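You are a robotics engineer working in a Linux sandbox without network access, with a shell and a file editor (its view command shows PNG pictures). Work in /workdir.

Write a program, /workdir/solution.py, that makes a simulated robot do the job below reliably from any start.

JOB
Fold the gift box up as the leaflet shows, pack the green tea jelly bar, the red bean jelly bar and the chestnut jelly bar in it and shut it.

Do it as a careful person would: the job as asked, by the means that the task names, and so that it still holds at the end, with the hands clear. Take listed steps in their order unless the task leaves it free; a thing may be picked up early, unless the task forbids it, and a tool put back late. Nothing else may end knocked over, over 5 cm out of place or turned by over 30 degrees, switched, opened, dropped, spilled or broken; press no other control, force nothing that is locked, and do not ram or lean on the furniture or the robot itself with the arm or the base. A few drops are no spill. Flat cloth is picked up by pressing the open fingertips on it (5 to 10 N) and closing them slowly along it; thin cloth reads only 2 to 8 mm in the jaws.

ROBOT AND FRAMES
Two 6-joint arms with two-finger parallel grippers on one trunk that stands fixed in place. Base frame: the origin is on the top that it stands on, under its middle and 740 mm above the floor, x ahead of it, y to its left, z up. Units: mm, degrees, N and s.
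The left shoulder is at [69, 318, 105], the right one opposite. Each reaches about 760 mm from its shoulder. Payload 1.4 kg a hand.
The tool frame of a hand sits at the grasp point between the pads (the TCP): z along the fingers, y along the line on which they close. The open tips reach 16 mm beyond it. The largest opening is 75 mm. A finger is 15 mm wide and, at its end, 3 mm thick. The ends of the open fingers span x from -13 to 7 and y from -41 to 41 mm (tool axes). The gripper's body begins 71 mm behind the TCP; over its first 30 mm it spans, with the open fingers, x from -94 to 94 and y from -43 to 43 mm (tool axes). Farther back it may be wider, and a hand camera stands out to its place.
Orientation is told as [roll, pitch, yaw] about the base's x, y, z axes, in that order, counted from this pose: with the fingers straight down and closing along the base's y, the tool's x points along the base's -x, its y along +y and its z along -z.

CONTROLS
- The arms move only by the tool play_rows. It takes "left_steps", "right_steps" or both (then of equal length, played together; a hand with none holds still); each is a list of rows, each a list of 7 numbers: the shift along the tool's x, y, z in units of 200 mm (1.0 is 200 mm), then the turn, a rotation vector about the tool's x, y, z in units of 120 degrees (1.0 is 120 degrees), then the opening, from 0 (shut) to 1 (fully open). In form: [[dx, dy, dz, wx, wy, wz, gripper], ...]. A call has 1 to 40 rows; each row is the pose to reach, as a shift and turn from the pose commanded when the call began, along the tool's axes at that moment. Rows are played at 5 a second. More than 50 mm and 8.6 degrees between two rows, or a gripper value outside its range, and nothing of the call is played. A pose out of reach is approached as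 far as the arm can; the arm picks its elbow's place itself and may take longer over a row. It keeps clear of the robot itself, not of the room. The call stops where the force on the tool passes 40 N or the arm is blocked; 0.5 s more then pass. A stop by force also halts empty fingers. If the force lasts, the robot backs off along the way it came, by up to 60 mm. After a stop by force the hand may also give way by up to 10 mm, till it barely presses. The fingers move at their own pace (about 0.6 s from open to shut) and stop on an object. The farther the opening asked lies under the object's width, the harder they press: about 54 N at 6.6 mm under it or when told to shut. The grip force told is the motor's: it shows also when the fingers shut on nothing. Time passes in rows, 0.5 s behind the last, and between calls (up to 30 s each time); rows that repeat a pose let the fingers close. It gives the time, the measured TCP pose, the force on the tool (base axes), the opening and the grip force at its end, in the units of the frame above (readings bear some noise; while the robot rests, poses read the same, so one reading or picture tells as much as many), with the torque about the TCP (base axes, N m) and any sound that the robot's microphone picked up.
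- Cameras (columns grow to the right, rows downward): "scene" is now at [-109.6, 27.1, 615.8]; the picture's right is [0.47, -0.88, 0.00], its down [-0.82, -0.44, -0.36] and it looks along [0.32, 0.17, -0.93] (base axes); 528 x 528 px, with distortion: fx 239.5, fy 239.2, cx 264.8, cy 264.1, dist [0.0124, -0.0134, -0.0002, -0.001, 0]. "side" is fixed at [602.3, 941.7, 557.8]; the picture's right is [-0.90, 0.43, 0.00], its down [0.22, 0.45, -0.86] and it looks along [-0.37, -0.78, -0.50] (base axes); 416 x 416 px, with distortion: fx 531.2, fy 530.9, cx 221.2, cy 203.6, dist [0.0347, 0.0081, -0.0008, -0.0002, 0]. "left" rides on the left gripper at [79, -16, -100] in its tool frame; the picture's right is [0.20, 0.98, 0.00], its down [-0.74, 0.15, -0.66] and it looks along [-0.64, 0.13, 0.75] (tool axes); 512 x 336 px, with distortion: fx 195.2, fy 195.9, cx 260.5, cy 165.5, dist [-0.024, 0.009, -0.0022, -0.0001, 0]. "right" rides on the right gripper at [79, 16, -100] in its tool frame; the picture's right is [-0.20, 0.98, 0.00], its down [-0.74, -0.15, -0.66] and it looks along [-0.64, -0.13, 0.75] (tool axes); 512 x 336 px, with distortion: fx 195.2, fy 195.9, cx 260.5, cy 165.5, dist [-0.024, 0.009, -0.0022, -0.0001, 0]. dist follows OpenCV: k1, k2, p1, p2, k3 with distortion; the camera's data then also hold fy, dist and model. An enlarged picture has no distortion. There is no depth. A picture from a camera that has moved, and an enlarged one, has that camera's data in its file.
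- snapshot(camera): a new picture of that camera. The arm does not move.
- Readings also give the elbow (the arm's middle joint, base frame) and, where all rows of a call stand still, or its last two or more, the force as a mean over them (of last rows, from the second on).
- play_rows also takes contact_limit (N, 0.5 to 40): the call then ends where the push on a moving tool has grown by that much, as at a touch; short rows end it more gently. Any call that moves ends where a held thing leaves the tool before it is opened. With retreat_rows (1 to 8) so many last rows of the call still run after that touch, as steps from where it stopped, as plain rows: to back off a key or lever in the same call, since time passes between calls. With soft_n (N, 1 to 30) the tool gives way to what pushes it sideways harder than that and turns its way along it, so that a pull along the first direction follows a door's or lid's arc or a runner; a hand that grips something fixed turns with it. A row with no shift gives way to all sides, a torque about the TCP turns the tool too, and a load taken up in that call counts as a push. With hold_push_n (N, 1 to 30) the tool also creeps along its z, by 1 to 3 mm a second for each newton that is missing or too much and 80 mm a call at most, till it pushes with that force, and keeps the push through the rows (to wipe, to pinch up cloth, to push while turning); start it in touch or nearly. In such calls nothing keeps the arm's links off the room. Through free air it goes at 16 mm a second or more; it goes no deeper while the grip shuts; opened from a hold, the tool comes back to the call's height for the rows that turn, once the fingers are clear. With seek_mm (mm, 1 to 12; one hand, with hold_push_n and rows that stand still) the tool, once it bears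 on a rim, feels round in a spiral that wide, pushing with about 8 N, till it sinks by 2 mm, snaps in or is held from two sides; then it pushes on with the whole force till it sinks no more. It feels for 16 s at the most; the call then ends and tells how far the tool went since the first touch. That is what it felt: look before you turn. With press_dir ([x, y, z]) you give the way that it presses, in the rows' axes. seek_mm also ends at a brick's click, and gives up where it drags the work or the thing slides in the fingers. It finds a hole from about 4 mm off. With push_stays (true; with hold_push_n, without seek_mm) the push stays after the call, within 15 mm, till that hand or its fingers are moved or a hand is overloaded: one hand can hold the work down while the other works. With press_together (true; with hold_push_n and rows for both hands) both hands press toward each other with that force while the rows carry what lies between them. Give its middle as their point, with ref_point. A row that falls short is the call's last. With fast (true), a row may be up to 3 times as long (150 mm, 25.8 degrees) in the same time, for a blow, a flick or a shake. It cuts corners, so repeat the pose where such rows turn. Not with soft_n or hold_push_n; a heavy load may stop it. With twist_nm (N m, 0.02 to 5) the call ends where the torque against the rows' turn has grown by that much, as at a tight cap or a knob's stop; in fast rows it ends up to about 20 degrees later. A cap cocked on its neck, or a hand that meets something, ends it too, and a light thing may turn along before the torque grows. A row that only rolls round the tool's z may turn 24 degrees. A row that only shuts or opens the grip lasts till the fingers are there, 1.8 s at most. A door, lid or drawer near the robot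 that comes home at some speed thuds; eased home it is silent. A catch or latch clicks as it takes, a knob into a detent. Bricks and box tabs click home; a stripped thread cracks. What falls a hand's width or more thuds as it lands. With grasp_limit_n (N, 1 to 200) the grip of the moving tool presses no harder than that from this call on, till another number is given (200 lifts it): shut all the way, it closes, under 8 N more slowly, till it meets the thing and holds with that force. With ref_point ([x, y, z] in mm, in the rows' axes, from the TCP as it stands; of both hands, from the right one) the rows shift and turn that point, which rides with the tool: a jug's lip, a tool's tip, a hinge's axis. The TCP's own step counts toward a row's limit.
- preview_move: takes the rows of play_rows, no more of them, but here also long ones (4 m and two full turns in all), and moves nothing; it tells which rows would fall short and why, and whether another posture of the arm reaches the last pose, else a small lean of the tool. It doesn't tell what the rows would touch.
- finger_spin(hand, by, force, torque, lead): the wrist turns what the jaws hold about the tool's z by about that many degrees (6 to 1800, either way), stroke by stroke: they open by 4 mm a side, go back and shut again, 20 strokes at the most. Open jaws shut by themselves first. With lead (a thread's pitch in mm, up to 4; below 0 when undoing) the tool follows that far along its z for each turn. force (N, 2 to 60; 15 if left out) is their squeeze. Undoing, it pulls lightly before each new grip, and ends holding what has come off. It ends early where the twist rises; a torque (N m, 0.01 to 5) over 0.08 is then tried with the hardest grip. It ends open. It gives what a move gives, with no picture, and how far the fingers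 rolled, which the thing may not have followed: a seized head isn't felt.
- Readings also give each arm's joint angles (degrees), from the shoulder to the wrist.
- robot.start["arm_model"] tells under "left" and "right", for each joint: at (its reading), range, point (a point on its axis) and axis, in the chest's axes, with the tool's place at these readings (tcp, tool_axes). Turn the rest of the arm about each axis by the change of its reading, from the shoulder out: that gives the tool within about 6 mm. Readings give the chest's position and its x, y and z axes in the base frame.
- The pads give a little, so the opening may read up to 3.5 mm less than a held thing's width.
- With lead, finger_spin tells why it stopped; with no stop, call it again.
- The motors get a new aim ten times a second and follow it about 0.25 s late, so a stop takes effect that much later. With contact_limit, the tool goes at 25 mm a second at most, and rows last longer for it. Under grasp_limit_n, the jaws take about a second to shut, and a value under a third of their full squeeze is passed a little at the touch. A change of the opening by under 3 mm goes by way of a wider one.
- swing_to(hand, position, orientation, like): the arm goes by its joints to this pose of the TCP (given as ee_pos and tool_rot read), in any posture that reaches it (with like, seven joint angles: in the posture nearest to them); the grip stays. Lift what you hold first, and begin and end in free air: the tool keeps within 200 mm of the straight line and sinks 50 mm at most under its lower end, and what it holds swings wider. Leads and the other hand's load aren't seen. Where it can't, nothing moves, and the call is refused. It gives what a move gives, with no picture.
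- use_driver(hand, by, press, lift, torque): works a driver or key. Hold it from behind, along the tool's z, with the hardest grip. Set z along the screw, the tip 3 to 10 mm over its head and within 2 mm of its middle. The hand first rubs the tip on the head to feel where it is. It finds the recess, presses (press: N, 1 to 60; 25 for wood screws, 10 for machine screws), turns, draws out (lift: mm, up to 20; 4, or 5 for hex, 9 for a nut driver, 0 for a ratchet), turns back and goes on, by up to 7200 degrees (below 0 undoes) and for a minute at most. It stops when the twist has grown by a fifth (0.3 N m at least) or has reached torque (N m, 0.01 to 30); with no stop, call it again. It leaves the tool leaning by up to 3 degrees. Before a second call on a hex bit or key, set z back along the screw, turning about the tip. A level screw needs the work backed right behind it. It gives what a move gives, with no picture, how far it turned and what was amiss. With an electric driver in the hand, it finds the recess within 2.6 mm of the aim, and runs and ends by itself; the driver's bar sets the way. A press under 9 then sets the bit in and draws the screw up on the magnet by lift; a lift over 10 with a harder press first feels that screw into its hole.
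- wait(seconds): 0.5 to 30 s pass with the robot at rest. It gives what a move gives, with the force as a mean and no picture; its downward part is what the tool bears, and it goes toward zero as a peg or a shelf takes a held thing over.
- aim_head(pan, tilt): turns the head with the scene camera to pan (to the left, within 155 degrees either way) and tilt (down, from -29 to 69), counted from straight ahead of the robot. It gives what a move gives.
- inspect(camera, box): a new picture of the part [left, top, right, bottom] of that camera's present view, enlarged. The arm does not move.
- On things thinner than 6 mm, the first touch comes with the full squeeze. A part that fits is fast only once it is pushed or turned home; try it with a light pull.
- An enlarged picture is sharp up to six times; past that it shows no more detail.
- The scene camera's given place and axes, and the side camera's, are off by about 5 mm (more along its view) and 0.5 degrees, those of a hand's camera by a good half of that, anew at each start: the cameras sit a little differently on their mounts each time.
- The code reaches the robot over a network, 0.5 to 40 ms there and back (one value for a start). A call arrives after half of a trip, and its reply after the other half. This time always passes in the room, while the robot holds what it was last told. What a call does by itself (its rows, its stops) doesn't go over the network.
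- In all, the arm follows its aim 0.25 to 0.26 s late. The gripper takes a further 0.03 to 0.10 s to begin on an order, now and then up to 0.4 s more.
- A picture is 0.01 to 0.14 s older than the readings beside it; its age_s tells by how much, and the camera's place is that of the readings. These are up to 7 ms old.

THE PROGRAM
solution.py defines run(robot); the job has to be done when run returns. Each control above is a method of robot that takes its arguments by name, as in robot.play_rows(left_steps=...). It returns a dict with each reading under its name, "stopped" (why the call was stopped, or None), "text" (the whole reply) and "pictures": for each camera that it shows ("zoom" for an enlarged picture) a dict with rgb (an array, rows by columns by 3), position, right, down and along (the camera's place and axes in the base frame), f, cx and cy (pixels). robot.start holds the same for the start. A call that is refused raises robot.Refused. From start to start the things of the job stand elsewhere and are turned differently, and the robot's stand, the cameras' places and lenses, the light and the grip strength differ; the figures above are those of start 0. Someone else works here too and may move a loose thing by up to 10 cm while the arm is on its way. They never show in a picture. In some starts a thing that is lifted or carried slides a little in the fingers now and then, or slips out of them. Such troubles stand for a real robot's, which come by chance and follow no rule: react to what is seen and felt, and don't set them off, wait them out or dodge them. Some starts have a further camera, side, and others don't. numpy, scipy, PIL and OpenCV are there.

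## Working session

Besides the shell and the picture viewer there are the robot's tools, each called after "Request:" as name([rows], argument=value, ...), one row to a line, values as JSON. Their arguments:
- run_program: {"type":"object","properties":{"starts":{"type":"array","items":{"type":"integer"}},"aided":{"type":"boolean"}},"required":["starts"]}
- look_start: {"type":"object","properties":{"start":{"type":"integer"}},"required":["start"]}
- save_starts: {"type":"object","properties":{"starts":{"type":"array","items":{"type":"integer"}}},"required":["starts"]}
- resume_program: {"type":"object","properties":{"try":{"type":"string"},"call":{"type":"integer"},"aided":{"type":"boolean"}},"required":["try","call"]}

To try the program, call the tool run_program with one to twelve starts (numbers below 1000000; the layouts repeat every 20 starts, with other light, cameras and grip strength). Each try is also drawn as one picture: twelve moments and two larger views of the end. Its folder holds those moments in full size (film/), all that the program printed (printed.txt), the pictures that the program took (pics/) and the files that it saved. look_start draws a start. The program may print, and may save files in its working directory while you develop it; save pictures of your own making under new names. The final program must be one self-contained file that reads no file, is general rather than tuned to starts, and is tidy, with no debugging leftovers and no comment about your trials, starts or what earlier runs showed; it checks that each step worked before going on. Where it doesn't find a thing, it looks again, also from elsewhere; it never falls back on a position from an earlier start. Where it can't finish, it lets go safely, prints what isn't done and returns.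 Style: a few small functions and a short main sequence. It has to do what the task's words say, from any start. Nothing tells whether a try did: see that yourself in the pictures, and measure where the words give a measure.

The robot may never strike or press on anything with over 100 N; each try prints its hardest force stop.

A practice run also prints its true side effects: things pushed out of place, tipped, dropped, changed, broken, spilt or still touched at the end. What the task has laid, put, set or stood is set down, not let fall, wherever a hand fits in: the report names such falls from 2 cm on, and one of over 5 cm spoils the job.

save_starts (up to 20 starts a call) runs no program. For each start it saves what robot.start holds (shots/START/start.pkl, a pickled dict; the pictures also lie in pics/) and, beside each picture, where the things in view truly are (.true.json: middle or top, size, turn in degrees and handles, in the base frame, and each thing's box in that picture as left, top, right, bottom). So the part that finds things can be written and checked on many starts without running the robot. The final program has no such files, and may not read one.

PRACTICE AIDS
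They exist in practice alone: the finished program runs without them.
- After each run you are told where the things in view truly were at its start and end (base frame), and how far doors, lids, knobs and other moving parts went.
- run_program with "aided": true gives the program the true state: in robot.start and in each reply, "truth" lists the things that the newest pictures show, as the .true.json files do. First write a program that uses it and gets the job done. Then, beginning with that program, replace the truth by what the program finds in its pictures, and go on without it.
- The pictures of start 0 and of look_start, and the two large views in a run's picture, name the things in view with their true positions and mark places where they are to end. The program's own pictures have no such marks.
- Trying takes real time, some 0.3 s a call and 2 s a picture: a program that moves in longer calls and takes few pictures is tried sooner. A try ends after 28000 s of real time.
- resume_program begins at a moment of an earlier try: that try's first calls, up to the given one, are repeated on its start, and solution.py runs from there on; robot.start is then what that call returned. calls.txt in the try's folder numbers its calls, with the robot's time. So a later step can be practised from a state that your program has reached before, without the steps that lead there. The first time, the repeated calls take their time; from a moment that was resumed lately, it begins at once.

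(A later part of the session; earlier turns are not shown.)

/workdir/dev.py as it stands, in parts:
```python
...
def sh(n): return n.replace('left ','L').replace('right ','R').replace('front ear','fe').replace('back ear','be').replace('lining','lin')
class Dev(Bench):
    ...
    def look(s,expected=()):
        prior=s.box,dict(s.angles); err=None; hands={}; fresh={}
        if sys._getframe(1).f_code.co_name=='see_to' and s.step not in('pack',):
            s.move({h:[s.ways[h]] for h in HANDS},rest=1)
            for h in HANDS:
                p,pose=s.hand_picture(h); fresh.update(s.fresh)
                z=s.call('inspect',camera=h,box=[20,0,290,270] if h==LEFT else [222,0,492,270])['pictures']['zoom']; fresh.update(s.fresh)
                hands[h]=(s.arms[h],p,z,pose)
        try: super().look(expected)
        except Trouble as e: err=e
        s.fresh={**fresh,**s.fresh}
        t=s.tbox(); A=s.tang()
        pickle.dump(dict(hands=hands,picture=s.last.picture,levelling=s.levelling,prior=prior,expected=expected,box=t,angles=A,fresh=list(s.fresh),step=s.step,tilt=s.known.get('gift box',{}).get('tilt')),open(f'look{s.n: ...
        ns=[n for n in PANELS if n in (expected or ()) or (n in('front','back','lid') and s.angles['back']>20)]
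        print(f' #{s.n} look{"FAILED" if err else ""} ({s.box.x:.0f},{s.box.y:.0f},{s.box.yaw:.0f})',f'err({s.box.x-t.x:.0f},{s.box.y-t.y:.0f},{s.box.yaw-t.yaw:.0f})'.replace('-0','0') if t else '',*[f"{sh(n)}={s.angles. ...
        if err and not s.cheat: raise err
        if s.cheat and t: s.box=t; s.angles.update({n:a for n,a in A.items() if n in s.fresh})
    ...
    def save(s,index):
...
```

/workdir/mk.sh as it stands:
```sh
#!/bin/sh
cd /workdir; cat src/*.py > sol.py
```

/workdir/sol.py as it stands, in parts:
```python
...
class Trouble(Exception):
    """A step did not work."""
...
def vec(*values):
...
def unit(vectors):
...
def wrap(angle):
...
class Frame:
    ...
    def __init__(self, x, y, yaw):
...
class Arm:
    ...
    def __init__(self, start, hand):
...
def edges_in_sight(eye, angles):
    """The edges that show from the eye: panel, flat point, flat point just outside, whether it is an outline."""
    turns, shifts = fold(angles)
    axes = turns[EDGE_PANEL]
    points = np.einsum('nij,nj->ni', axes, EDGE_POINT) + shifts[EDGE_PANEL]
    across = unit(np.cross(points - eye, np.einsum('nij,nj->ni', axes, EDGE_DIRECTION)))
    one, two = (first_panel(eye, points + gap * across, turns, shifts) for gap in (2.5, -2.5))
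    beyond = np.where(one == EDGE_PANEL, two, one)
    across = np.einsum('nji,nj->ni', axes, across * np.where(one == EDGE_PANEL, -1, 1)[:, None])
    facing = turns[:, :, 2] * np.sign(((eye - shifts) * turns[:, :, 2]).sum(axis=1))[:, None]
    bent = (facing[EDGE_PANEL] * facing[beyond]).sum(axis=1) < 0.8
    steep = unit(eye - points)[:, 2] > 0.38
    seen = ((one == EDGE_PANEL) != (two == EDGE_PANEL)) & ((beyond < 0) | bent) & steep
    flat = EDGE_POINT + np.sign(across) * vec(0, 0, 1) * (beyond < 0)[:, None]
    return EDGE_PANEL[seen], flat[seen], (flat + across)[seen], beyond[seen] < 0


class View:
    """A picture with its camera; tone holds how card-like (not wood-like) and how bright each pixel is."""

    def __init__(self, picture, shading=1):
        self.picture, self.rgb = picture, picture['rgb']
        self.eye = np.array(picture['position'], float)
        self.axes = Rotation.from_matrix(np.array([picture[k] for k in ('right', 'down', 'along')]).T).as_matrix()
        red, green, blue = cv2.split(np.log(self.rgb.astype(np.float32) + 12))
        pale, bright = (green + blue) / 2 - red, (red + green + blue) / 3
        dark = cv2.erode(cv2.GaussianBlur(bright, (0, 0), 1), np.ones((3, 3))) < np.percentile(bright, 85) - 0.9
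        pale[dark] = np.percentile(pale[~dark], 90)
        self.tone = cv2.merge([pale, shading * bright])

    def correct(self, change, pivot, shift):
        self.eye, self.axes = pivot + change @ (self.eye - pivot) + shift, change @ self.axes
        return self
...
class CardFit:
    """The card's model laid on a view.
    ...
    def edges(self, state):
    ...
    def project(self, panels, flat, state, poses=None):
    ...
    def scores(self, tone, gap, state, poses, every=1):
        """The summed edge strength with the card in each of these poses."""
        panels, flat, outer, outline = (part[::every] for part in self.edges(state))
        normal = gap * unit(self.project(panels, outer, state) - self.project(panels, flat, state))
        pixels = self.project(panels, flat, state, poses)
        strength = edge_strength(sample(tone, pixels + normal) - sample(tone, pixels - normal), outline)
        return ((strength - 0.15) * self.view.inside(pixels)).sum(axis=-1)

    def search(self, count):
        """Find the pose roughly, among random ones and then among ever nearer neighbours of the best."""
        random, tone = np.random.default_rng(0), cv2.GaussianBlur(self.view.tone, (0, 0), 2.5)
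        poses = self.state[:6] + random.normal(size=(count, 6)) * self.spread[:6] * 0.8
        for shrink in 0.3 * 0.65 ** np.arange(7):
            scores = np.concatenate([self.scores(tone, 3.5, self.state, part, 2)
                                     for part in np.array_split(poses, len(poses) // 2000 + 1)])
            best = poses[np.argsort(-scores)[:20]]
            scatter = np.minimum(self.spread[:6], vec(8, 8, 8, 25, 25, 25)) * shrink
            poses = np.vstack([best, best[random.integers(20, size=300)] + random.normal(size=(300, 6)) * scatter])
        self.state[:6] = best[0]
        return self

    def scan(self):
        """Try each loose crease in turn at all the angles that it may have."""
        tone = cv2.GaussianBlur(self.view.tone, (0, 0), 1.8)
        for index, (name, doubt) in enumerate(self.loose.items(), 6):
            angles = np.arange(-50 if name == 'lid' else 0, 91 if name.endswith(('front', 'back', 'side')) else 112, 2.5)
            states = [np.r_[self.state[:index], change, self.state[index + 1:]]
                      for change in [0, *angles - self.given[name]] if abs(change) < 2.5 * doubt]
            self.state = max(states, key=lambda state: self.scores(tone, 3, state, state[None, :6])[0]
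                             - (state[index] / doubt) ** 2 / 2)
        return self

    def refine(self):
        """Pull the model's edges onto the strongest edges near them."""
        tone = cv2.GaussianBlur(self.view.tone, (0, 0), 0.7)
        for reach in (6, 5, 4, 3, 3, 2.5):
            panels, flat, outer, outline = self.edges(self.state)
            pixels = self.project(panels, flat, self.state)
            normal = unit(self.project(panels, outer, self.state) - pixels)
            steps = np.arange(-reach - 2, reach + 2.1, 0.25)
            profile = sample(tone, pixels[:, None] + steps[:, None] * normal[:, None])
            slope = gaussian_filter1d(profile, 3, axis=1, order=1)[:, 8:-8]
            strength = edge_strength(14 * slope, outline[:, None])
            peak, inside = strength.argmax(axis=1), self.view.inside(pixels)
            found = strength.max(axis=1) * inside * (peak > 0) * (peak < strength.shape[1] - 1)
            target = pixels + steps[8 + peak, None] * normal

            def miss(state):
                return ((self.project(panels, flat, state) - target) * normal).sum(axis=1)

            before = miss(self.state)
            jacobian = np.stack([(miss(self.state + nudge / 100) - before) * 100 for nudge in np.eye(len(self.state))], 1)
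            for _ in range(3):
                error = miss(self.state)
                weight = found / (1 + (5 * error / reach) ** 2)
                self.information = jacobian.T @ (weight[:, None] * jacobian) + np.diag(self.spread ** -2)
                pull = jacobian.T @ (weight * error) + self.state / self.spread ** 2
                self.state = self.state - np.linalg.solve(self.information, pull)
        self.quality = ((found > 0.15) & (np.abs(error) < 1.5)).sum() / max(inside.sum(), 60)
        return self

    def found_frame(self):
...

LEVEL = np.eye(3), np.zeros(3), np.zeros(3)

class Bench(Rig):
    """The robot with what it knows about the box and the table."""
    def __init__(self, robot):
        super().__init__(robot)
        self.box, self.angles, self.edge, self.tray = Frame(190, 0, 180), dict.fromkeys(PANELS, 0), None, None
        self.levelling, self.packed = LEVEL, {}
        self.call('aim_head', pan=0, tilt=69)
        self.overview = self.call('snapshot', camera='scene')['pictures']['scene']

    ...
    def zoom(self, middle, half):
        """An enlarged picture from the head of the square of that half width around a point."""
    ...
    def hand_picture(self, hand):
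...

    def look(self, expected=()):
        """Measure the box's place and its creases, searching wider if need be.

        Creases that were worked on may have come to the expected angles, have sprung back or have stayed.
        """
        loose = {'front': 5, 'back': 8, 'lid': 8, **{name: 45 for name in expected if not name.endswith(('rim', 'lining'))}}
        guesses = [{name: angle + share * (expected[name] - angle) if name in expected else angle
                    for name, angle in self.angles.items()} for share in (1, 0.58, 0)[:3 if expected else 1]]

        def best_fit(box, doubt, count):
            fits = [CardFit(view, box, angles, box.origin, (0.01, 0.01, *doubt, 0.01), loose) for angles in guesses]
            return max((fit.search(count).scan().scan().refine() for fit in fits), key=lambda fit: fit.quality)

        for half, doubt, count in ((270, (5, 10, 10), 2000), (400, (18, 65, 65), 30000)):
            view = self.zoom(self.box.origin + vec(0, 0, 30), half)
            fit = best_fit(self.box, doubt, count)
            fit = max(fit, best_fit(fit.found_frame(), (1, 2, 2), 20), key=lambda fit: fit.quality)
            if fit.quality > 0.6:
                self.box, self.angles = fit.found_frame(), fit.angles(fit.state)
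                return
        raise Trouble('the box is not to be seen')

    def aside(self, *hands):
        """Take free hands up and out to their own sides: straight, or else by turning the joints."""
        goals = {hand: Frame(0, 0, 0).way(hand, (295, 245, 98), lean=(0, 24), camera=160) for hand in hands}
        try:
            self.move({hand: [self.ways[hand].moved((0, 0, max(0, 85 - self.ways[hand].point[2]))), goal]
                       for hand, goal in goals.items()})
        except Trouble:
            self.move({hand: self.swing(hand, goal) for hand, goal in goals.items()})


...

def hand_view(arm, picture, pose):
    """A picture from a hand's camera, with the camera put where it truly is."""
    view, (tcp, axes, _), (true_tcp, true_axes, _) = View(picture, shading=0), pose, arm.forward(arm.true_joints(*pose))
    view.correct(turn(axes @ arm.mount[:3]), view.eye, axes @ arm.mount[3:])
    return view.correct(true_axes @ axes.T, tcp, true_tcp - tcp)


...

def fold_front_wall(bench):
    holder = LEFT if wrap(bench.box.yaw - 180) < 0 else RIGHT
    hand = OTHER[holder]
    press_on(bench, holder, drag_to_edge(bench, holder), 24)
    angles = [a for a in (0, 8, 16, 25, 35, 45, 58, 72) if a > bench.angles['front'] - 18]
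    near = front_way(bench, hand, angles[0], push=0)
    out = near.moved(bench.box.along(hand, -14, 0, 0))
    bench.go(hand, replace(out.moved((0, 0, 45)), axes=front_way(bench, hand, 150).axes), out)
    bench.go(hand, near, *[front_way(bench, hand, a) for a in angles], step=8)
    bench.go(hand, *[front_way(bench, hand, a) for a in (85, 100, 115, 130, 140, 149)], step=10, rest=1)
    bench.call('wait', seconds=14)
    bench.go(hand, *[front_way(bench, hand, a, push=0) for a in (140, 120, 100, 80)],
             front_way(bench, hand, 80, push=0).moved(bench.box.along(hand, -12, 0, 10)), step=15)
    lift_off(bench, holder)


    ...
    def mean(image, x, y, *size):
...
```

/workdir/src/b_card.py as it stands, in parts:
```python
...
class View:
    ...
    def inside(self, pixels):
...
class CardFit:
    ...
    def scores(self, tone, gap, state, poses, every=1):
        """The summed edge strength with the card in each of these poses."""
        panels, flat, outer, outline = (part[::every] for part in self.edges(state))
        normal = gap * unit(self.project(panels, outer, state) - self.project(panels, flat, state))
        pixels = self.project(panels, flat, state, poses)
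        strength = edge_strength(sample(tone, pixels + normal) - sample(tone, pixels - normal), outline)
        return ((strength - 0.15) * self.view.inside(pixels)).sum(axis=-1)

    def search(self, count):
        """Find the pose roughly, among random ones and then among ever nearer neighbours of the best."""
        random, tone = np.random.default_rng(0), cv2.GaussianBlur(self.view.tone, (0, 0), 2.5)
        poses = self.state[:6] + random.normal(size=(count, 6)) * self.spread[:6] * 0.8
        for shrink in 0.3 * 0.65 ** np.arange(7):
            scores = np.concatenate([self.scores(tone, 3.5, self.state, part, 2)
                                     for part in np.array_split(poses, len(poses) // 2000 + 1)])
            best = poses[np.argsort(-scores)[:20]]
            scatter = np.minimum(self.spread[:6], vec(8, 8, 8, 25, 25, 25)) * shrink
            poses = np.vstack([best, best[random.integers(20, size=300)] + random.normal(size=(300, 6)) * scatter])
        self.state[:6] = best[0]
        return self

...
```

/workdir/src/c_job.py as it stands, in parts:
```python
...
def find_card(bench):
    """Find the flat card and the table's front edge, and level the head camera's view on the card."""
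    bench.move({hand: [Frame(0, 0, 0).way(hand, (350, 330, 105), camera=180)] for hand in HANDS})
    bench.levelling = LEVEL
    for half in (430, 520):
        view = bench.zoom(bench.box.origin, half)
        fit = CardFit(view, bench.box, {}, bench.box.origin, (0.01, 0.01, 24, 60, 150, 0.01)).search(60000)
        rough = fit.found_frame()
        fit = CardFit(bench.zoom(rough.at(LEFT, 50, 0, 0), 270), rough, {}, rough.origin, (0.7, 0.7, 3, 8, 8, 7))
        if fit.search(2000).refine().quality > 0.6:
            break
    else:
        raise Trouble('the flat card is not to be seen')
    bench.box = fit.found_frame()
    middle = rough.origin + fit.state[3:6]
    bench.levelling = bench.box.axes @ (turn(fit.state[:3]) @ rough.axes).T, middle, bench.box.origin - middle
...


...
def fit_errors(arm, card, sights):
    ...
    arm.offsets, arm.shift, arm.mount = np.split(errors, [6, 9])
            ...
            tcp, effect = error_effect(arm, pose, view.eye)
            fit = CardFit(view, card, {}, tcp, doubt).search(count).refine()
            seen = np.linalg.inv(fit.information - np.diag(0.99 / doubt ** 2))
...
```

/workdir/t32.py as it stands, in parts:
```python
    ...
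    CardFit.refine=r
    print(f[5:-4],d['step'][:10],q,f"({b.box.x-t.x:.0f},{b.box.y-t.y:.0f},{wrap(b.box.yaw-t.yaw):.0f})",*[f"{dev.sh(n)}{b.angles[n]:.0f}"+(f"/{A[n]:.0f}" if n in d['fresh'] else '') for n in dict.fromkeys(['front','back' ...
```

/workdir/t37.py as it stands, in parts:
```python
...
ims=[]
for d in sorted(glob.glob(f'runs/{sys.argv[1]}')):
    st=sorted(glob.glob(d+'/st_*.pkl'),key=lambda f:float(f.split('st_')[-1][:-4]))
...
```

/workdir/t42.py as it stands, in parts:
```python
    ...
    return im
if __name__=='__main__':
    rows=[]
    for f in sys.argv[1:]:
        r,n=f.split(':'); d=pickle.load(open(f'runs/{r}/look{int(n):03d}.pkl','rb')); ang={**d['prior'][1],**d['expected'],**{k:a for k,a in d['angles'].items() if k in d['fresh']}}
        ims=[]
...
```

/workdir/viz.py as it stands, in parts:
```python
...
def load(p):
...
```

View /workdir/tmp/a.png

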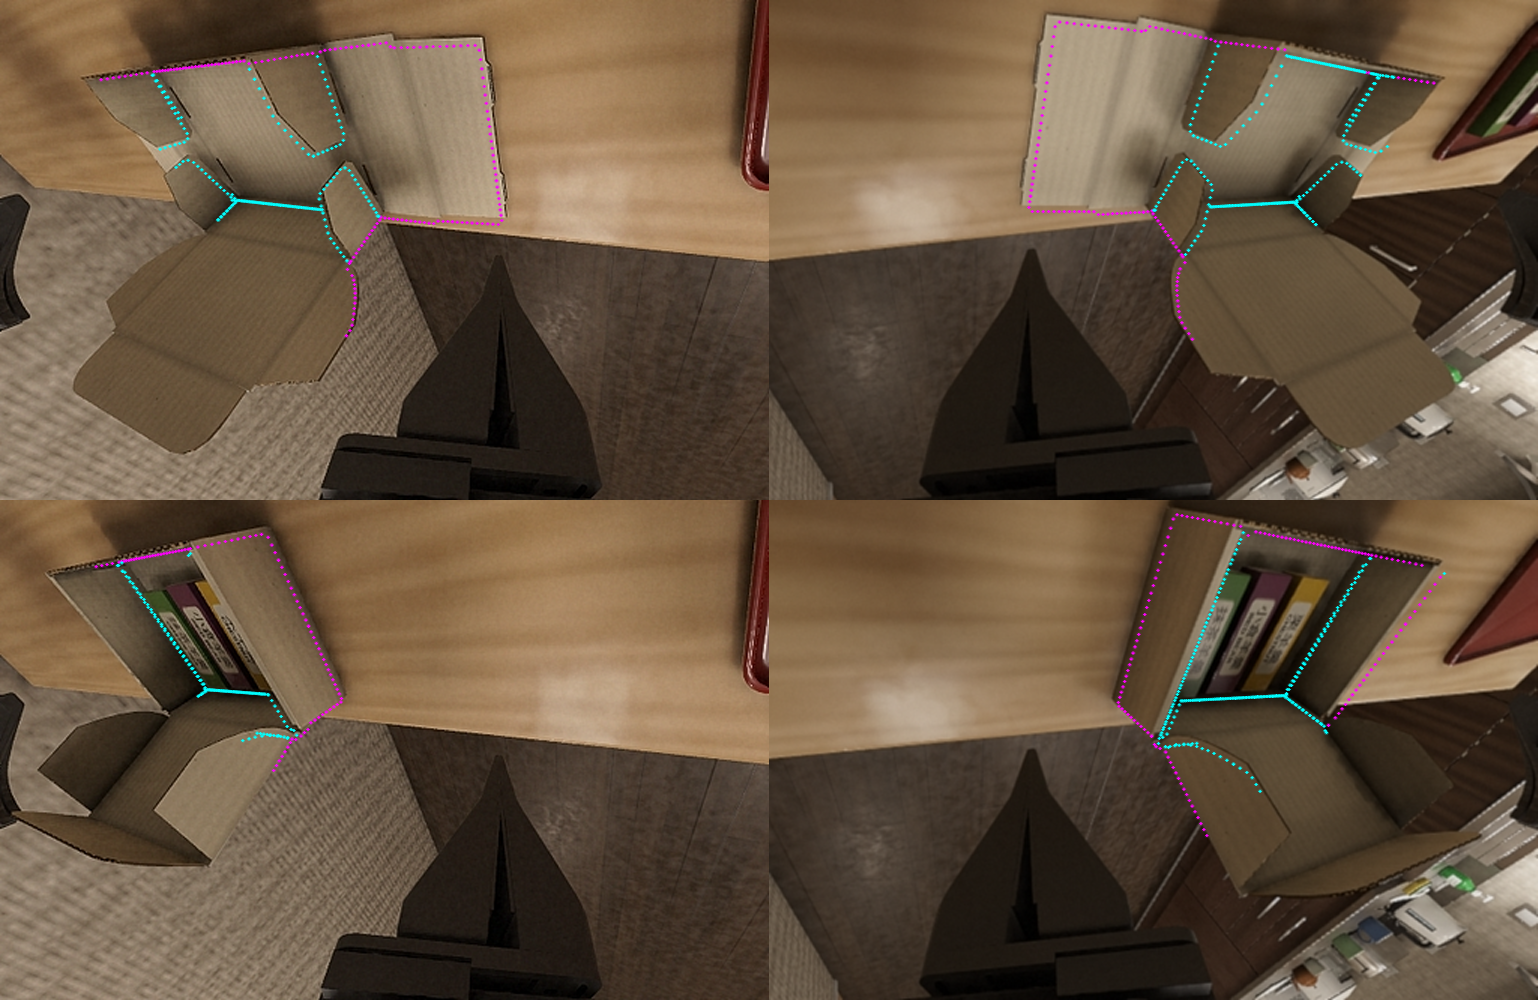

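```bash
cd /workdir; python3 - <<'E'
def sub(f,a,b):
    s=open(f).read(); assert s.count(a)==1,(f,a,s.count(a)); open(f,'w').write(s.replace(a,b))
sub('src/b_card.py',"steep = unit(eye - points)[:, 2] > 0.38","steep = (unit(eye - points)[:, 2] > 0.38) | (points[:, 2] > 5)")
s=open('src/b_card.py').read()
a=s.index("    def scan(self):"); b=s.index("    def refine(self):")
s=s[:a]+s[b:]
s=s.replace("""        self.tone = cv2.merge([pale, shading * bright])
""","""        self.tone = cv2.merge([pale, shading * bright])
        self.soft, self.hazy = (cv2.GaussianBlur(self.tone, (0, 0), blur * grain) for blur in (1.8, 2.5))
        self.grain = grain
""").replace("def __init__(self, picture, shading=1):","def __init__(self, picture, shading=1, grain=1):")
s=s.replace("""        random, tone = np.random.default_rng(0), cv2.GaussianBlur(self.view.tone, (0, 0), 2.5)
""","""        random = np.random.default_rng(0)
""").replace("self.scores(tone, 3.5, self.state, part, 2)","self.scores(self.view.hazy, 3.5, self.state, part, 2)")
s=s.replace("normal = gap * unit(","normal = gap * self.view.grain * unit(")
s+='''

def scan_creases(fits):
    """Try each loose crease in turn at all the angles that it may have, in all views together."""
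    for index, (name, doubt) in enumerate(fits[0].loose.items(), 6):
        def worth(change):
            for fit in fits:
                fit.state[index] = change
            return sum(fit.scores(fit.view.soft, 3, fit.state, fit.state[None, :6])[0] for fit in fits) - (change / doubt) ** 2 / 2

        angles = np.arange(-50 if name == 'lid' else -20 if 'ear' in name else 0, 91 if name.endswith(('front', 'back', 'side')) else 112, 2.5)
        worth(max([0, *(change for change in angles - fits[0].given[name] if abs(change) < 2.5 * doubt)], key=worth))


def fit_card(views, box, angles, loose, doubt, count):
    """Lay the card on the head's view and on any from the hands; returns the quality, the card's place and its angles."""
    fits = [CardFit(view, box, angles, box.origin, (lean, lean, *doubt, 3 * lean), loose)
            for view, lean in zip(views, (0.01, 1, 1))]
    for _ in range(2):
        for fit in fits:
            fit.search(count)
        scan_creases(fits)
    weights = [fit.refine().quality ** 2 / np.diag(np.linalg.inv(fit.information)) for fit in fits]
    state = np.average([fit.state for fit in fits], axis=0, weights=np.add(weights, 1e-9))
    fit_card.last = fits
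    return np.mean([fit.quality for fit in fits]), fits[0].found_frame(), fits[0].angles(state)
'''
open('src/b_card.py','w').write(s)
s=open('src/c_job.py').read()
a=s.index("    def look(self"); b=s.index("    def aside(")
s=s[:a]+'''    def look(self, expected=(), hands=()):
        """Measure the box's place and its creases with the head and these hands, searching wider if need be.

        Creases that were worked on may have come to the expected angles, have sprung back or have stayed.
        """
        loose = {'front': 5, 'back': 8, 'lid': 8, **{name: 45 for name in expected if not name.endswith(('rim', 'lining'))}}
        guesses = [{name: angle + share * (expected[name] - angle) if name in expected else angle
                    for name, angle in self.angles.items()} for share in (1, 0.58, 0)[:3 if expected else 1]]
        sides = [hand_view(self.arms[hand], *self.hand_picture(hand), shading=1, grain=GRAIN) for hand in hands]
        for half, doubt, count in ((270, (5, 10, 10), 2000), (400, (18, 65, 65), 30000)):
            views = self.zoom(self.box.origin + vec(0, 0, 30), half), *sides
            quality, box, angles = max((fit_card(views, self.box, angles, loose, doubt, count) for angles in guesses),
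                                       key=lambda fit: fit[0])
            if quality > 0.6:
                self.box, self.angles = box, angles
                return
        raise Trouble('the box is not to be seen')

'''+s[b:]
s=s.replace("def hand_view(arm, picture, pose):","def hand_view(arm, picture, pose, shading=0, grain=1):").replace("View(picture, shading=0)","View(picture, shading, grain)")
s=s.replace("LEVEL = np","GRAIN = 0.7\nLEVEL = np")
open('src/c_job.py','w').write(s)
E
./mk.sh
cat > t43.py <<'E'
"""replay looks with hands: python3 t43.py glob [step]"""
import pickle,glob,sys,time,os,numpy as np
import sol
from sol import *
import dev
sol.GRAIN=float(os.environ.get('G',.7))
def replay(f,e=None,prior=None):
    d=pickle.load(open(f,'rb'))
    b=Bench.__new__(Bench); b.box,b.angles=prior or d['prior']; b.zoom=lambda *a: View(d['picture']).correct(*d['levelling']); t=d['box']; A=d['angles']
    H=d.get('hands',{}) if d['step'] not in('prepare','fold_front_wall') else {}
    b.arms={h:v[0] for h,v in H.items()}; b.hand_picture=lambda h:(H[h][1],H[h][3])
    q=[]; fc=sol.fit_card; keep=[]
    def rf(*a): r=fc(*a); q.append('/'.join(f'{100*x.quality:.0f}' for x in fc.last)); keep.append((r[0],fc.last)); return r
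    sol.fit_card=rf; rf.last=None; e=e or d['expected'] or (); t0=time.time()
    class P:
        def __call__(s,*a):
            r=fc(*a); q.append('/'.join(f'{100*x.quality:.0f}' for x in s.last)); keep.append((r[0],s.last)); return r
    sol.fit_card=P()
    try: b.look(e,tuple(H))
    except Trouble: print('FAILED',end=' ')
    sol.fit_card=fc; fits=max(keep,key=lambda k:k[0])[1]
    print(f[9:-4].replace('/look',':').replace('start',''),d['step'][5:9],*q,f"({b.box.x-t.x:.0f},{b.box.y-t.y:.0f},{wrap(b.box.yaw-t.yaw):.0f})".replace('-0','0'),*[f"{dev.sh(n)[:4]}{b.angles[n]:.0f}"+(f"/{A[n]:.0f}" if n in d['fresh'] else '')+('['+','.join(f'{x.angles(x.state)[n]:.0f}' for x in fits)+']' if os.environ.get('V') else '') for n in dict.fromkeys(['front','back','lid',*e]) if not n.endswith(('rim','lining'))],f'{time.time()-t0:.0f}s')
    return b,fits
if __name__=='__main__':
  for f in sorted(glob.glob(f'runs/{sys.argv[1]}')):
    d=pickle.load(open(f,'rb'))
    if len(sys.argv)>2 and not any(k in d['step'] for k in sys.argv[2].split(',')): continue
    if d.get('hands'): replay(f)
E
V=1 python3 t43.py '074_start48/look*'
```

```text
48:051 re 87 (0,0,0) fron-0/0[-0] back-1[-1] lid1[1] 1s
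48:081 fron 86 86 86 (0,1,1) fron89[89] back-1[-1] lid1[1] 4s
48:103 roun 98/88/94 (0,0,0) fron86[86,90,88] back0[0,-2,0] lid-0[-0,1,-1] 3s
48:119 back 87/64/84 87/70/84 87/70/84 (0,1,0) fron88[87,90,89] back89[89,87,90] lid2[3,1,-0] 11s
48:141 ears 77/76/73 77/76/73 76/72/58 (0,1,1) fron86[86,84,88] back75[75,76,75] lid1[1,-0,1] Lfe89[89,91,91] Lbe88/89[88,88,91] 20s
48:162 ears 75/73/83 75/73/81 75/74/82 (0,1,0) fron86[87,84,88] back75[75,76,74] lid1[2,1,2] Rfe87[84,101,89] Rbe87/87[88,90,82] 21s
48:191 side 82/80/75 67/72/66 66/73/66 (0,2,0) fron90[90,90,89] back89[88,89,90] lid-0[2,-0,-2] Rsid89/90[90,84,90] 13s
48:217 side 82/72/72 69/66/62 66/61/63 (1,1,0) fron89[89,90,84] back90[88,88,95] lid-1[1,0,-8] Lsid90/90[91,89,82] 14s
48:313 wing 73/78/66 72/79/70 73/80/70 (0,1,0) fron90[91,90,91] back89[87,89,89] lid-2[1,-1,-3] Rwin97/94[97,83,99] 14s
48:330 wing 72/77/72 73/77/72 72/77/70 (0,1,0) fron90[90,89,92] back88[83,90,88] lid-1[6,-2,-2] Lwin94/94[94,92,92] 14s
48:349 tuck 71/75/72 69/76/72 72/81/75 (0,2,0) fron91[91,90,92] back85[83,85,84] lid-17[-12,-17,-17] tuck73[70,74,73] 18s
FAILED 48:371 lid 28/48/19 28/41/19 23/30/38 33/46/32 27/47/44 27/44/42 (19,-171,-55) fron92/90[91,82,81] back83/88[86,89,78] lid-13/-7[41,37,56] 57s
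FAILED 48:394 lid 31/37/19 29/40/26 28/34/36 44/19/60 47/46/28 49/40/30 (15,-142,-18) fron90/90[87,85,92] back88/85[87,89,82] lid-7/-21[13,15,24] 63s
FAILED 48:416 lid 28/32/32 21/29/28 22/25/28 22/48/31 26/45/46 24/43/46 (103,54,-62) fron90/89[91,90,90] back85/85[94,92,93] lid-21/23[32,39,31] 60s
```

```bash
cd /workdir; sed -i 's/else 112, 2.5)/else 112, 3.5)/' src/b_card.py; ./mk.sh; (V=1 python3 t43.py '074_start[45][03]/look*' ears,side,wing,tuck,lid > tmp/e1.txt &) ; V=1 timeout 570 python3 t43.py '074_start4[57]/look*' ears,side,wing,tuck,lid; cat tmp/e1.txt
```

```text
45:134 ears 82/80/66 82/81/66 82/81/65 (0,0,0) fron87[86,89,89] back75[76,73,75] lid2[2,3,2] Lfe85[83,90,90] Lbe89/90[89,86,93] 23s
45:155 ears 87/71/83 87/68/82 87/69/83 (0,1,0) fron87[87,86,89] back77[76,78,77] lid1[2,-0,1] Rfe90[89,111,92] Rbe86/86[87,86,83] 21s
45:184 side 87/74/70 72/68/59 71/72/56 (0,0,0) fron89[89,91,89] back89[89,89,90] lid0[2,-0,-3] Rsid89/90[89,83,90] 13s
45:210 side 90/69/68 75/73/56 71/62/59 (0,1,0) fron89[89,90,89] back89[88,89,91] lid1[2,1,-3] Lsid90/90[90,91,84] 10s
45:305 wing 78/78/65 77/77/64 78/72/60 (0,0,0) fron89[88,90,91] back89[88,88,93] lid-1[1,1,-8] Rwin97/94[98,84,96] 17s
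45:322 wing 73/72/77 73/67/76 73/79/73 (0,0,0) fron90[89,90,92] back86[89,87,85] lid-2[-4,-2,-2] Lwin95/94[95,93,92] 13s
45:342 tuck 81/75/71 71/66/73 50/69/66 (0,0,0) fron88[89,88,88] back83[86,80,83] lid-14[-19,-12,-16] tuck74[73,75,75] 19s
45:362 lid 86/86/82 92/77/77 33/43/48 (0,0,0) fron85[79,91,88] back87[87,87,89] lid93[97,93,91] 16s
47:133 ears 77/76/69 78/75/69 78/77/69 (-1,1,0) fron87[87,85,89] back73[74,74,72] lid1[1,1,2] Lfe88[88,87,94] Lbe89/90[89,87,94] 20s
47:154 ears 76/72/77 77/73/77 77/72/76 (-1,1,0) fron86[86,85,87] back76[75,76,75] lid1[1,0,1] Rfe89[88,107,89] Rbe87/87[88,86,83] 24s
47:175 ears 79/74/82 80/75/81 80/75/82 (-1,1,0) fron87[86,87,87] back72[72,72,72] lid1[0,0,1] Rfe87[85,99,90] Rbe88/87[88,88,88] 24s
47:196 ears 78/80/82 78/80/81 78/80/81 (-1,0,-1) fron86[86,87,86] back72[72,72,72] lid0[1,1,-0] Rfe90[90,102,90] Rbe89/87[90,85,88] 20s
47:228 side 78/79/67 63/73/65 64/77/59 (-1,1,0) fron88[90,89,82] back89[87,88,95] lid-1[2,-0,-9] Rsid90/90[90,82,90] 14s
47:255 side 82/68/72 69/61/62 68/61/59 (-1,1,0) fron88[90,84,90] back89[87,92,89] lid-1[1,-4,-3] Lsid90/90[90,96,84] 13s
47:340 wing 76/69/74 76/70/74 76/70/77 (-1,0,-1) fron89[90,88,89] back93[91,92,94] lid5[8,6,2] Rwin12/11[12,11,12] 12s
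47:357 wing 76/68/68 73/70/69 73/71/70 (-1,0,-1) fron88[90,90,85] back94[93,91,99] lid-3[-2,0,-9] Rwin62/94[70,78,53] 12s
47:374 wing 75/70/67 76/71/80 76/71/65 (-2,0,0) fron91[91,88,92] back90[85,91,89] lid-2[6,-3,-2] Lwin94/94[94,93,93] 12s
47:393 tuck 76/73/77 74/68/76 54/69/74 (-2,1,0) fron90[91,91,89] back85[85,85,84] lid-17[-16,-17,-17] tuck75[73,74,76] 15s
47:413 lid 85/81/90 86/63/66 76/54/65 (-2,1,0) fron87[81,91,91] back87[87,87,86] lid94[94,94,93] 11s
43:134 ears 84/56/73 84/50/72 84/79/87 (0,0,-1) fron86[85,88,87] back74[74,71,75] lid1[2,4,-1] Lfe89[89,91,85] Lbe87/89[88,84,88] 18s
43:155 ears 87/79/88 87/78/88 87/78/88 (-1,1,-1) fron87[86,87,88] back75[75,75,76] lid-0[2,-0,-1] Rfe85[82,83,89] Rbe85/86[85,84,83] 19s
43:176 ears 82/78/88 83/78/88 83/78/88 (-1,0,0) fron86[85,87,87] back74[73,74,75] lid-1[2,-0,-2] Rfe86[83,85,90] Rbe87/86[87,88,86] 19s
43:208 side 81/82/75 67/72/65 66/75/57 (0,0,-1) fron90[90,91,92] back88[88,88,89] lid1[2,-0,-0] Rsid89/90[90,80,89] 12s
43:234 side 85/68/72 71/66/62 67/59/61 (-1,0,-1) fron89[89,90,88] back88[88,88,90] lid1[2,2,-3] Lsid90/90[90,92,85] 14s
43:317 wing 76/68/74 76/68/75 77/80/76 (-1,0,-1) fron90[89,90,89] back87[87,87,88] lid-1[-0,1,-2] Rwin96/94[95,70,103] 15s
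43:335 wing 48/71/67 50/52/67 75/59/81 (-1,0,-1) fron92[93,92,92] back86[85,90,84] lid-4[-2,-8,-3] Lwin-1/-1[-2,-3,-1] 14s
43:353 wing 68/72/57 68/71/55 76/79/74 (-1,0,-1) fron92[93,91,91] back85[86,85,84] lid-4[-3,-4,-5] Lwin-1/-1[-2,-3,1] 15s
43:371 wing 66/72/59 72/79/71 72/80/75 (-1,0,0) fron89[92,91,86] back85[85,85,84] lid-4[-2,-4,-4] Lwin-2/-2[-2,-4,-1] 16s
50:143 ears 89/74/73 90/74/73 90/72/74 (0,0,0) fron86[86,88,86] back74[75,72,74] lid1[1,3,0] Lfe84[83,90,90] Lbe88/90[89,85,90] 22s
50:164 ears 86/69/80 85/68/81 85/69/81 (0,0,-1) fron86[86,87,85] back76[76,76,77] lid0[2,2,-2] Rfe89[89,98,89] Rbe88/87[88,91,86] 20s
50:185 ears 78/68/71 78/70/75 78/75/76 (0,0,0) fron86[86,87,82] back75[73,74,77] lid-2[1,-0,-6] Rfe90[90,88,89] Rbe90/87[90,85,89] 25s
50:213 side 83/71/65 70/65/61 71/67/55 (0,0,0) fron89[89,89,88] back88[88,88,90] lid1[2,1,-3] Rsid90/90[90,84,89] 16s
50:239 side 84/64/74 74/64/71 68/53/59 (-1,0,0) fron90[90,91,90] back88[88,86,90] lid0[2,2,-3] Lsid90/90[90,88,83] 16s
50:335 wing 43/58/53 44/61/50 81/76/78 (-1,1,0) fron89[90,91,83] back85[85,84,86] lid-1[-0,1,-4] Rwin-2/-1[-2,-2,-1] 14s
50:353 wing 80/77/78 80/77/79 80/77/78 (0,0,0) fron89[89,91,90] back85[84,83,86] lid-1[-0,1,-5] Rwin-1/-1[-1,-2,-1] 14s
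50:371 wing 82/79/78 82/78/79 82/79/78 (0,1,0) fron88[89,91,84] back85[84,84,86] lid-1[-1,0,-4] Rwin-2/-1[-2,-2,-1] 12s
```

```bash
cd /workdir; cat > t44.py <<'E'
import sys,numpy as np,cv2
from PIL import Image
from t43 import *
rows=[]
for a in sys.argv[1:]:
    r,n=a.split(':'); b,fits=replay(f'runs/{r}/look{int(n):03d}.pkl'); ims=[]
    for k,f in enumerate(fits):
        pn,fl,_,ol=f.edges(f.state); u=f.project(pn,fl,f.state); c=(u.min(0)+u.max(0))/2; h=(u.max(0)-u.min(0)).max()/2+10; s=520/(2*h)
        M=np.array([[s,0,260-s*c[0]],[0,s,260-s*c[1]]]); im=cv2.warpAffine(f.view.rgb,M,(520,520),flags=cv2.INTER_CUBIC); im=np.uint8(255*(im/255)**.7)
        for p,o in zip((u-c)*s+260,ol): cv2.circle(im,tuple(np.int32(p*8)),8,(255,0,255) if o else (0,255,255),-1,cv2.LINE_AA,3)
        ims.append(im); print(f.state[:6].round(1),end='')
    print(); rows.append(np.hstack(ims))
Image.fromarray(np.vstack(rows)).save('tmp/a.png')
E
V=1 python3 t44.py 074_start47:357 074_start47:228
```

```text
47:357 wing 76/68/68 73/70/69 73/71/70 (-1,0,-1) fron88[90,90,85] back94[93,91,99] lid-3[-2,0,-9] Rwin62/94[70,78,53] 13s
[-0.  -0.  -0.6 -1.   0.4 -0. ][ 1.   0.6 -0.4 -4.6  4.  -3.9][ -2.6  -0.1  -0.4  -5.1 -18.    7.3]
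47:228 side 78/79/67 63/73/65 64/77/59 (-1,1,0) fron88[90,89,82] back89[87,88,95] lid-1[2,-0,-9] Rsid90/90[90,82,90] 10s
[ 0.   0.  -0.2  1.2  1.6 -0. ][ 0.4 -0.2 -0.3 -1.5  4.  -4. ][-0.2 -0.7 -0.2  2.2 -2.5 -3.7]
```

View /workdir/tmp/a.png

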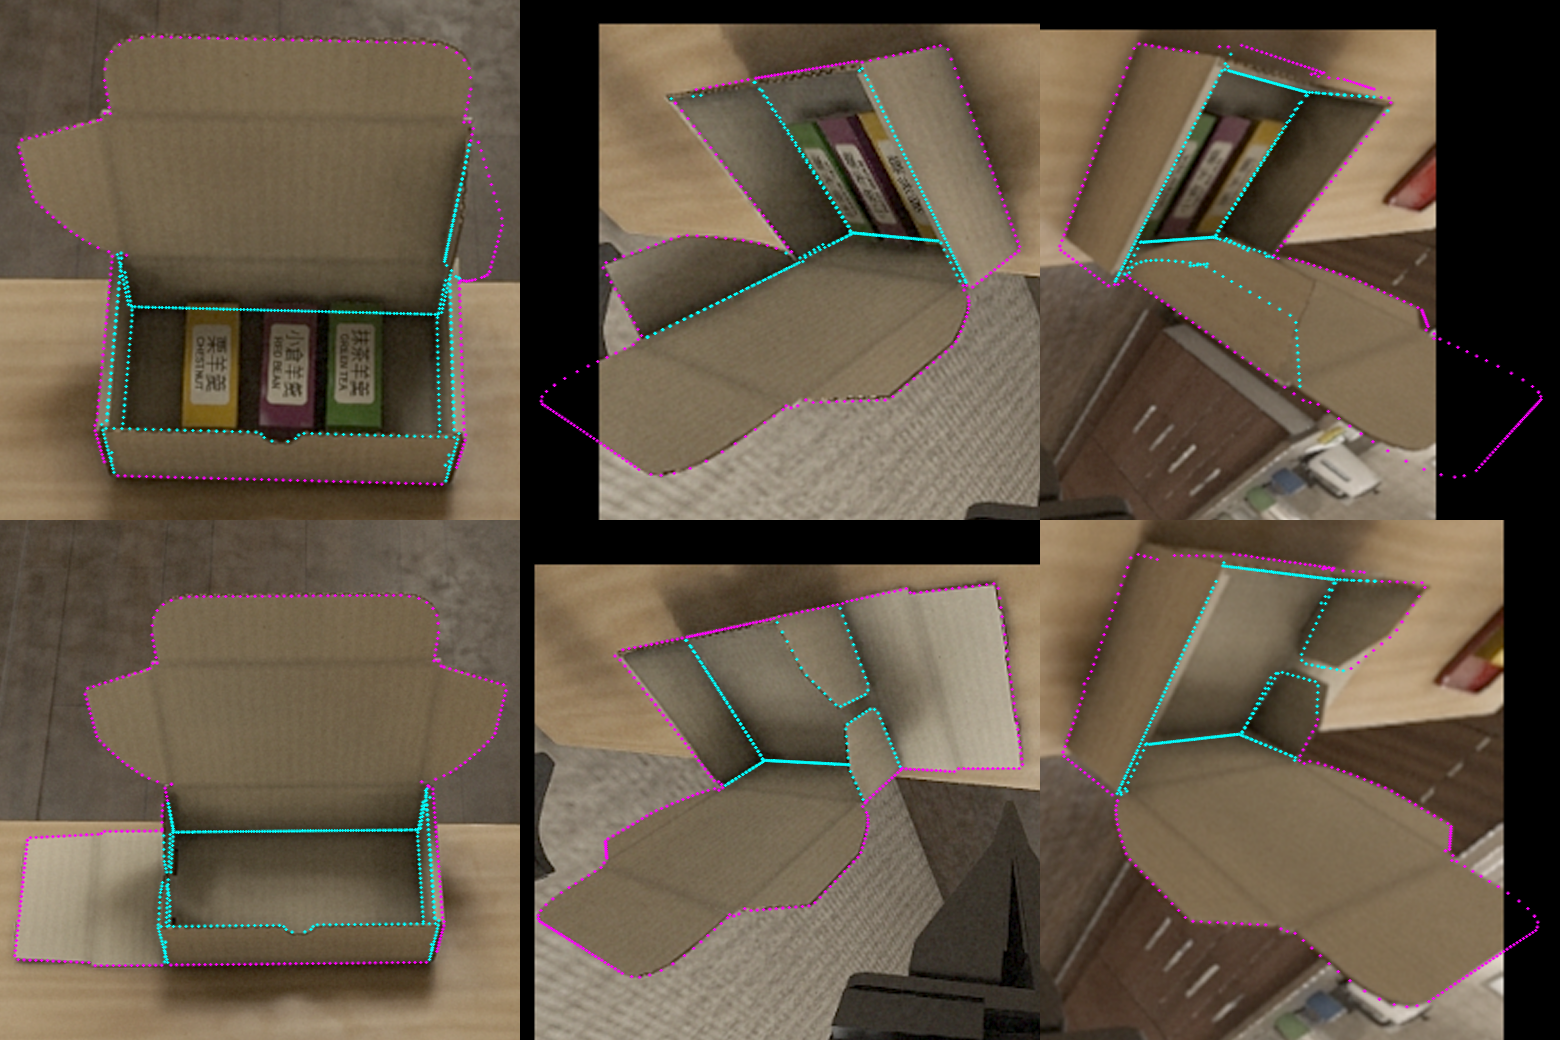

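```bash
cd /workdir; python3 - <<'E'
s=open('src/b_card.py').read()
a=s.index("    def search(self, count):"); b=s.index("    def refine(self):")
s=s[:a]+s[b:]
s=s.replace("return ((strength - 0.15) * self.view.inside(pixels)).sum(axis=-1)","return ((strength - 0.2 - 0.2 * outline) * self.view.inside(pixels)).sum(axis=-1)")
s=s[:s.index("def scan_creases")]+'''def search_pose(fits, count):
    """Find the pose that the fits share roughly, among random ones and then among ever nearer neighbours of the best."""
    random, spread = np.random.default_rng(0), fits[0].spread[:6]
    poses = fits[0].state[:6] + random.normal(size=(count, 6)) * spread * 0.8
    for shrink in 0.3 * 0.65 ** np.arange(7):
        scores = np.concatenate([sum(fit.scores(fit.view.hazy, 3.5, fit.state, part, 2) for fit in fits)
                                 for part in np.array_split(poses, len(poses) // 2000 + 1)])
        best = poses[np.argsort(-scores)[:20]]
        scatter = np.minimum(spread, vec(8, 8, 8, 25, 25, 25)) * shrink
        poses = np.vstack([best, best[random.integers(20, size=300)] + random.normal(size=(300, 6)) * scatter])
    for fit in fits:
        fit.state[:6] = best[0]
    return fits[0]


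def scan_creases(fits, names):
    """Try each of these loose creases in turn at all the angles that it may have, in all views together."""
    for name in names:
        def worth(change):
            for fit in fits:
                fit.state[6 + list(fit.loose).index(name)] = change
            return sum(fit.scores(fit.view.soft, 3, fit.state, fit.state[None, :6])[0] for fit in fits) - (change / doubt) ** 2 / 2

        doubt, given = fits[0].loose[name], fits[0].given[name]
        low, high = -50 if name == 'lid' else -20, 94 if name.endswith(('front', 'back', 'side')) else 112
        worth(max([0, *(change for change in np.arange(low, high, 3) - given if abs(change) < 2.5 * doubt)], key=worth))


def fit_card(views, box, angles, worked, doubt, count):
    """Lay the card on the head's view and on any from the hands; returns the quality, the card's place and its angles.

    The views are taken as one at first; then each may be a little off by itself.
    """
    loose = {'front': 5, 'back': 8, 'lid': 8, **dict.fromkeys(worked, 45)}
    fits = [CardFit(view, box, angles, box.origin, (0.01, 0.01, *doubt, 0.01), loose) for view in views]
    search_pose(fits, count)
    scan_creases(fits, loose)
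    head = search_pose(fits, count)
    box, angles = head.found_frame(), head.angles(head.state)
    fits = [CardFit(view, box, angles, box.origin, (lean, lean, 1, 3, 3, 4 * lean), loose).refine()
            for view, lean in zip(views, (0.01, 0.6, 0.6))]
    scan_creases(fits, worked)
    weights = [fit.refine().quality ** 2 / np.diag(np.linalg.inv(fit.information)) + 1e-9 for fit in fits]
    state = np.average([fit.state for fit in fits], axis=0, weights=weights)
    fit_card.last = fits
    return np.mean([fit.quality for fit in fits]), fits[0].found_frame(), fits[0].angles(state)
'''
open('src/b_card.py','w').write(s)
def sub(f,a,b):
    s=open(f).read(); assert s.count(a)==1,(f,a,s.count(a)); open(f,'w').write(s.replace(a,b))
f='src/c_job.py'
sub(f,"""        loose = {'front': 5, 'back': 8, 'lid': 8, **{name: 45 for name in expected if not name.endswith(('rim', 'lining'))}}
""","""        worked = [name for name in expected if not name.endswith(('rim', 'lining'))]
""")
sub(f,"angles, loose, doubt, count) for angles","angles, worked, doubt, count) for angles")
sub(f,"""        fit = CardFit(view, bench.box, {}, bench.box.origin, (0.01, 0.01, 24, 60, 150, 0.01)).search(60000)
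        rough = fit.found_frame()
""","""        fit = CardFit(view, bench.box, {}, bench.box.origin, (0.01, 0.01, 24, 60, 150, 0.01))
        rough = search_pose([fit], 60000).found_frame()
""")
sub(f,"if fit.search(2000).refine().quality","if search_pose([fit], 2000).refine().quality")
sub(f,"fit = CardFit(view, card, {}, tcp, doubt).search(count).refine()","fit = search_pose([CardFit(view, card, {}, tcp, doubt)], count).refine()")
E
./mk.sh; (V=1 python3 t43.py '074_start[45][038]/look*' ears,side,wing,tuck > tmp/e1.txt &) ; V=1 timeout 570 python3 t43.py '074_start4[57]/look*' ears,side,wing,tuck,lid
```

```text
45:134 ears 82/81/65 82/80/65 81/69/64 (0,0,0) fron87[86,89,89] back74[75,72,74] lid3[2,4,2] Lfe87[86,91,94] Lbe89/90[89,85,94] 20s
45:155 ears 87/68/82 87/69/82 87/69/82 (0,1,0) fron87[87,86,89] back77[76,77,77] lid1[2,0,0] Rfe90[89,106,92] Rbe86/86[87,84,83] 16s
45:184 side 87/74/70 79/71/73 75/70/70 (0,0,0) fron89[89,91,89] back89[89,89,90] lid0[2,-0,-3] Rsid89/90[89,83,90] 11s
45:210 side 90/67/66 71/74/57 71/63/59 (0,1,0) fron89[89,90,89] back89[88,88,91] lid1[2,1,-3] Lsid90/90[90,90,86] 14s
45:305 wing 77/77/60 78/77/64 78/77/61 (0,0,0) fron88[88,91,86] back89[88,87,92] lid-1[1,1,-5] Rwin95/94[95,85,101] 13s
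45:322 wing 74/77/77 74/68/77 74/67/77 (0,0,0) fron90[89,90,91] back87[89,86,86] lid-2[-5,-2,-3] Lwin95/94[95,95,92] 15s
45:342 tuck 64/68/72 64/68/72 74/75/66 (0,0,0) fron91[89,100,88] back84[102,81,84] lid-14[-22,-12,-16] tuck24[27,33,19] 22s
45:362 lid 92/87/83 86/73/78 85/79/86 (-1,0,0) fron93[94,93,88] back87[86,87,88] lid95[97,95,93] 10s
47:133 ears 77/76/68 77/77/70 77/77/68 (-1,1,0) fron87[87,86,91] back72[74,73,71] lid2[1,1,3] Lfe89[88,90,101] Lbe89/90[89,87,95] 21s
47:154 ears 76/70/78 76/71/77 76/71/76 (-1,1,0) fron86[87,86,87] back75[75,75,75] lid1[1,2,1] Rfe89[88,101,89] Rbe87/87[88,89,83] 17s
47:175 ears 79/75/82 79/75/82 79/75/82 (-1,1,0) fron87[86,87,87] back72[72,72,71] lid1[0,1,1] Rfe88[86,97,90] Rbe88/87[88,89,88] 18s
47:196 ears 77/81/82 77/81/81 78/81/81 (-1,0,-1) fron86[86,87,86] back72[72,71,72] lid0[1,1,-0] Rfe90[90,100,90] Rbe88/87[88,85,88] 18s
47:228 side 78/79/61 72/76/73 64/77/53 (-1,0,0) fron89[90,88,89] back88[87,88,89] lid-0[2,-0,-2] Rsid91/90[90,93,89] 13s
47:255 side 83/70/76 69/64/61 70/76/70 (-1,1,0) fron88[89,84,86] back90[87,92,92] lid-2[1,-4,-5] Lsid90/90[90,95,85] 13s
47:340 wing 76/73/71 65/69/48 65/68/48 (-1,0,-1) fron88[90,89,85] back92[91,93,94] lid6[8,5,4] Rwin11/11[12,10,11] 12s
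47:357 wing 73/69/68 73/69/68 73/69/68 (-1,0,-1) fron88[90,90,85] back92[92,91,95] lid-1[-1,0,-5] Rwin83/94[80,85,91] 11s
47:374 wing 75/67/72 75/68/73 75/68/80 (-2,0,0) fron90[91,89,91] back90[85,91,90] lid-2[5,-3,-2] Lwin94/94[94,94,93] 14s
47:393 tuck 76/73/72 76/72/72 66/48/55 (-2,1,0) fron90[91,90,89] back85[85,85,84] lid-16[-16,-17,-16] tuck74[72,74,75] 16s
47:413 lid 87/81/91 88/70/90 87/77/89 (-2,1,0) fron93[81,95,91] back86[87,85,86] lid95[94,97,93] 10s
```

```bash
cd /workdir; V=1 python3 t44.py 074_start45:342 074_start47:357; grep -E 'wing|tuck' tmp/e1.txt
```

```text
45:342 tuck 64/68/72 64/68/72 74/75/66 (0,0,0) fron91[89,100,88] back84[102,81,84] lid-14[-22,-12,-16] tuck24[27,33,19] 19s
[ 0.  -0.   1.9  2.7 -1.1 -0. ][-0.1  0.4  2.5 -1.3  1.3  0.5][-0.5 -0.2  1.7 -0.1 -4.7 -1.8]
47:357 wing 73/69/68 73/69/68 73/69/68 (-1,0,-1) fron88[90,90,85] back92[92,91,95] lid-1[-1,0,-5] Rwin83/94[80,85,91] 12s
[-0.   0.  -0.7  2.1  0.5 -0. ][ 0.8  0.3 -0.5 -1.3  3.5 -4.1][ -2.2  -0.2  -0.3  -2.2 -11.    2.9]
```

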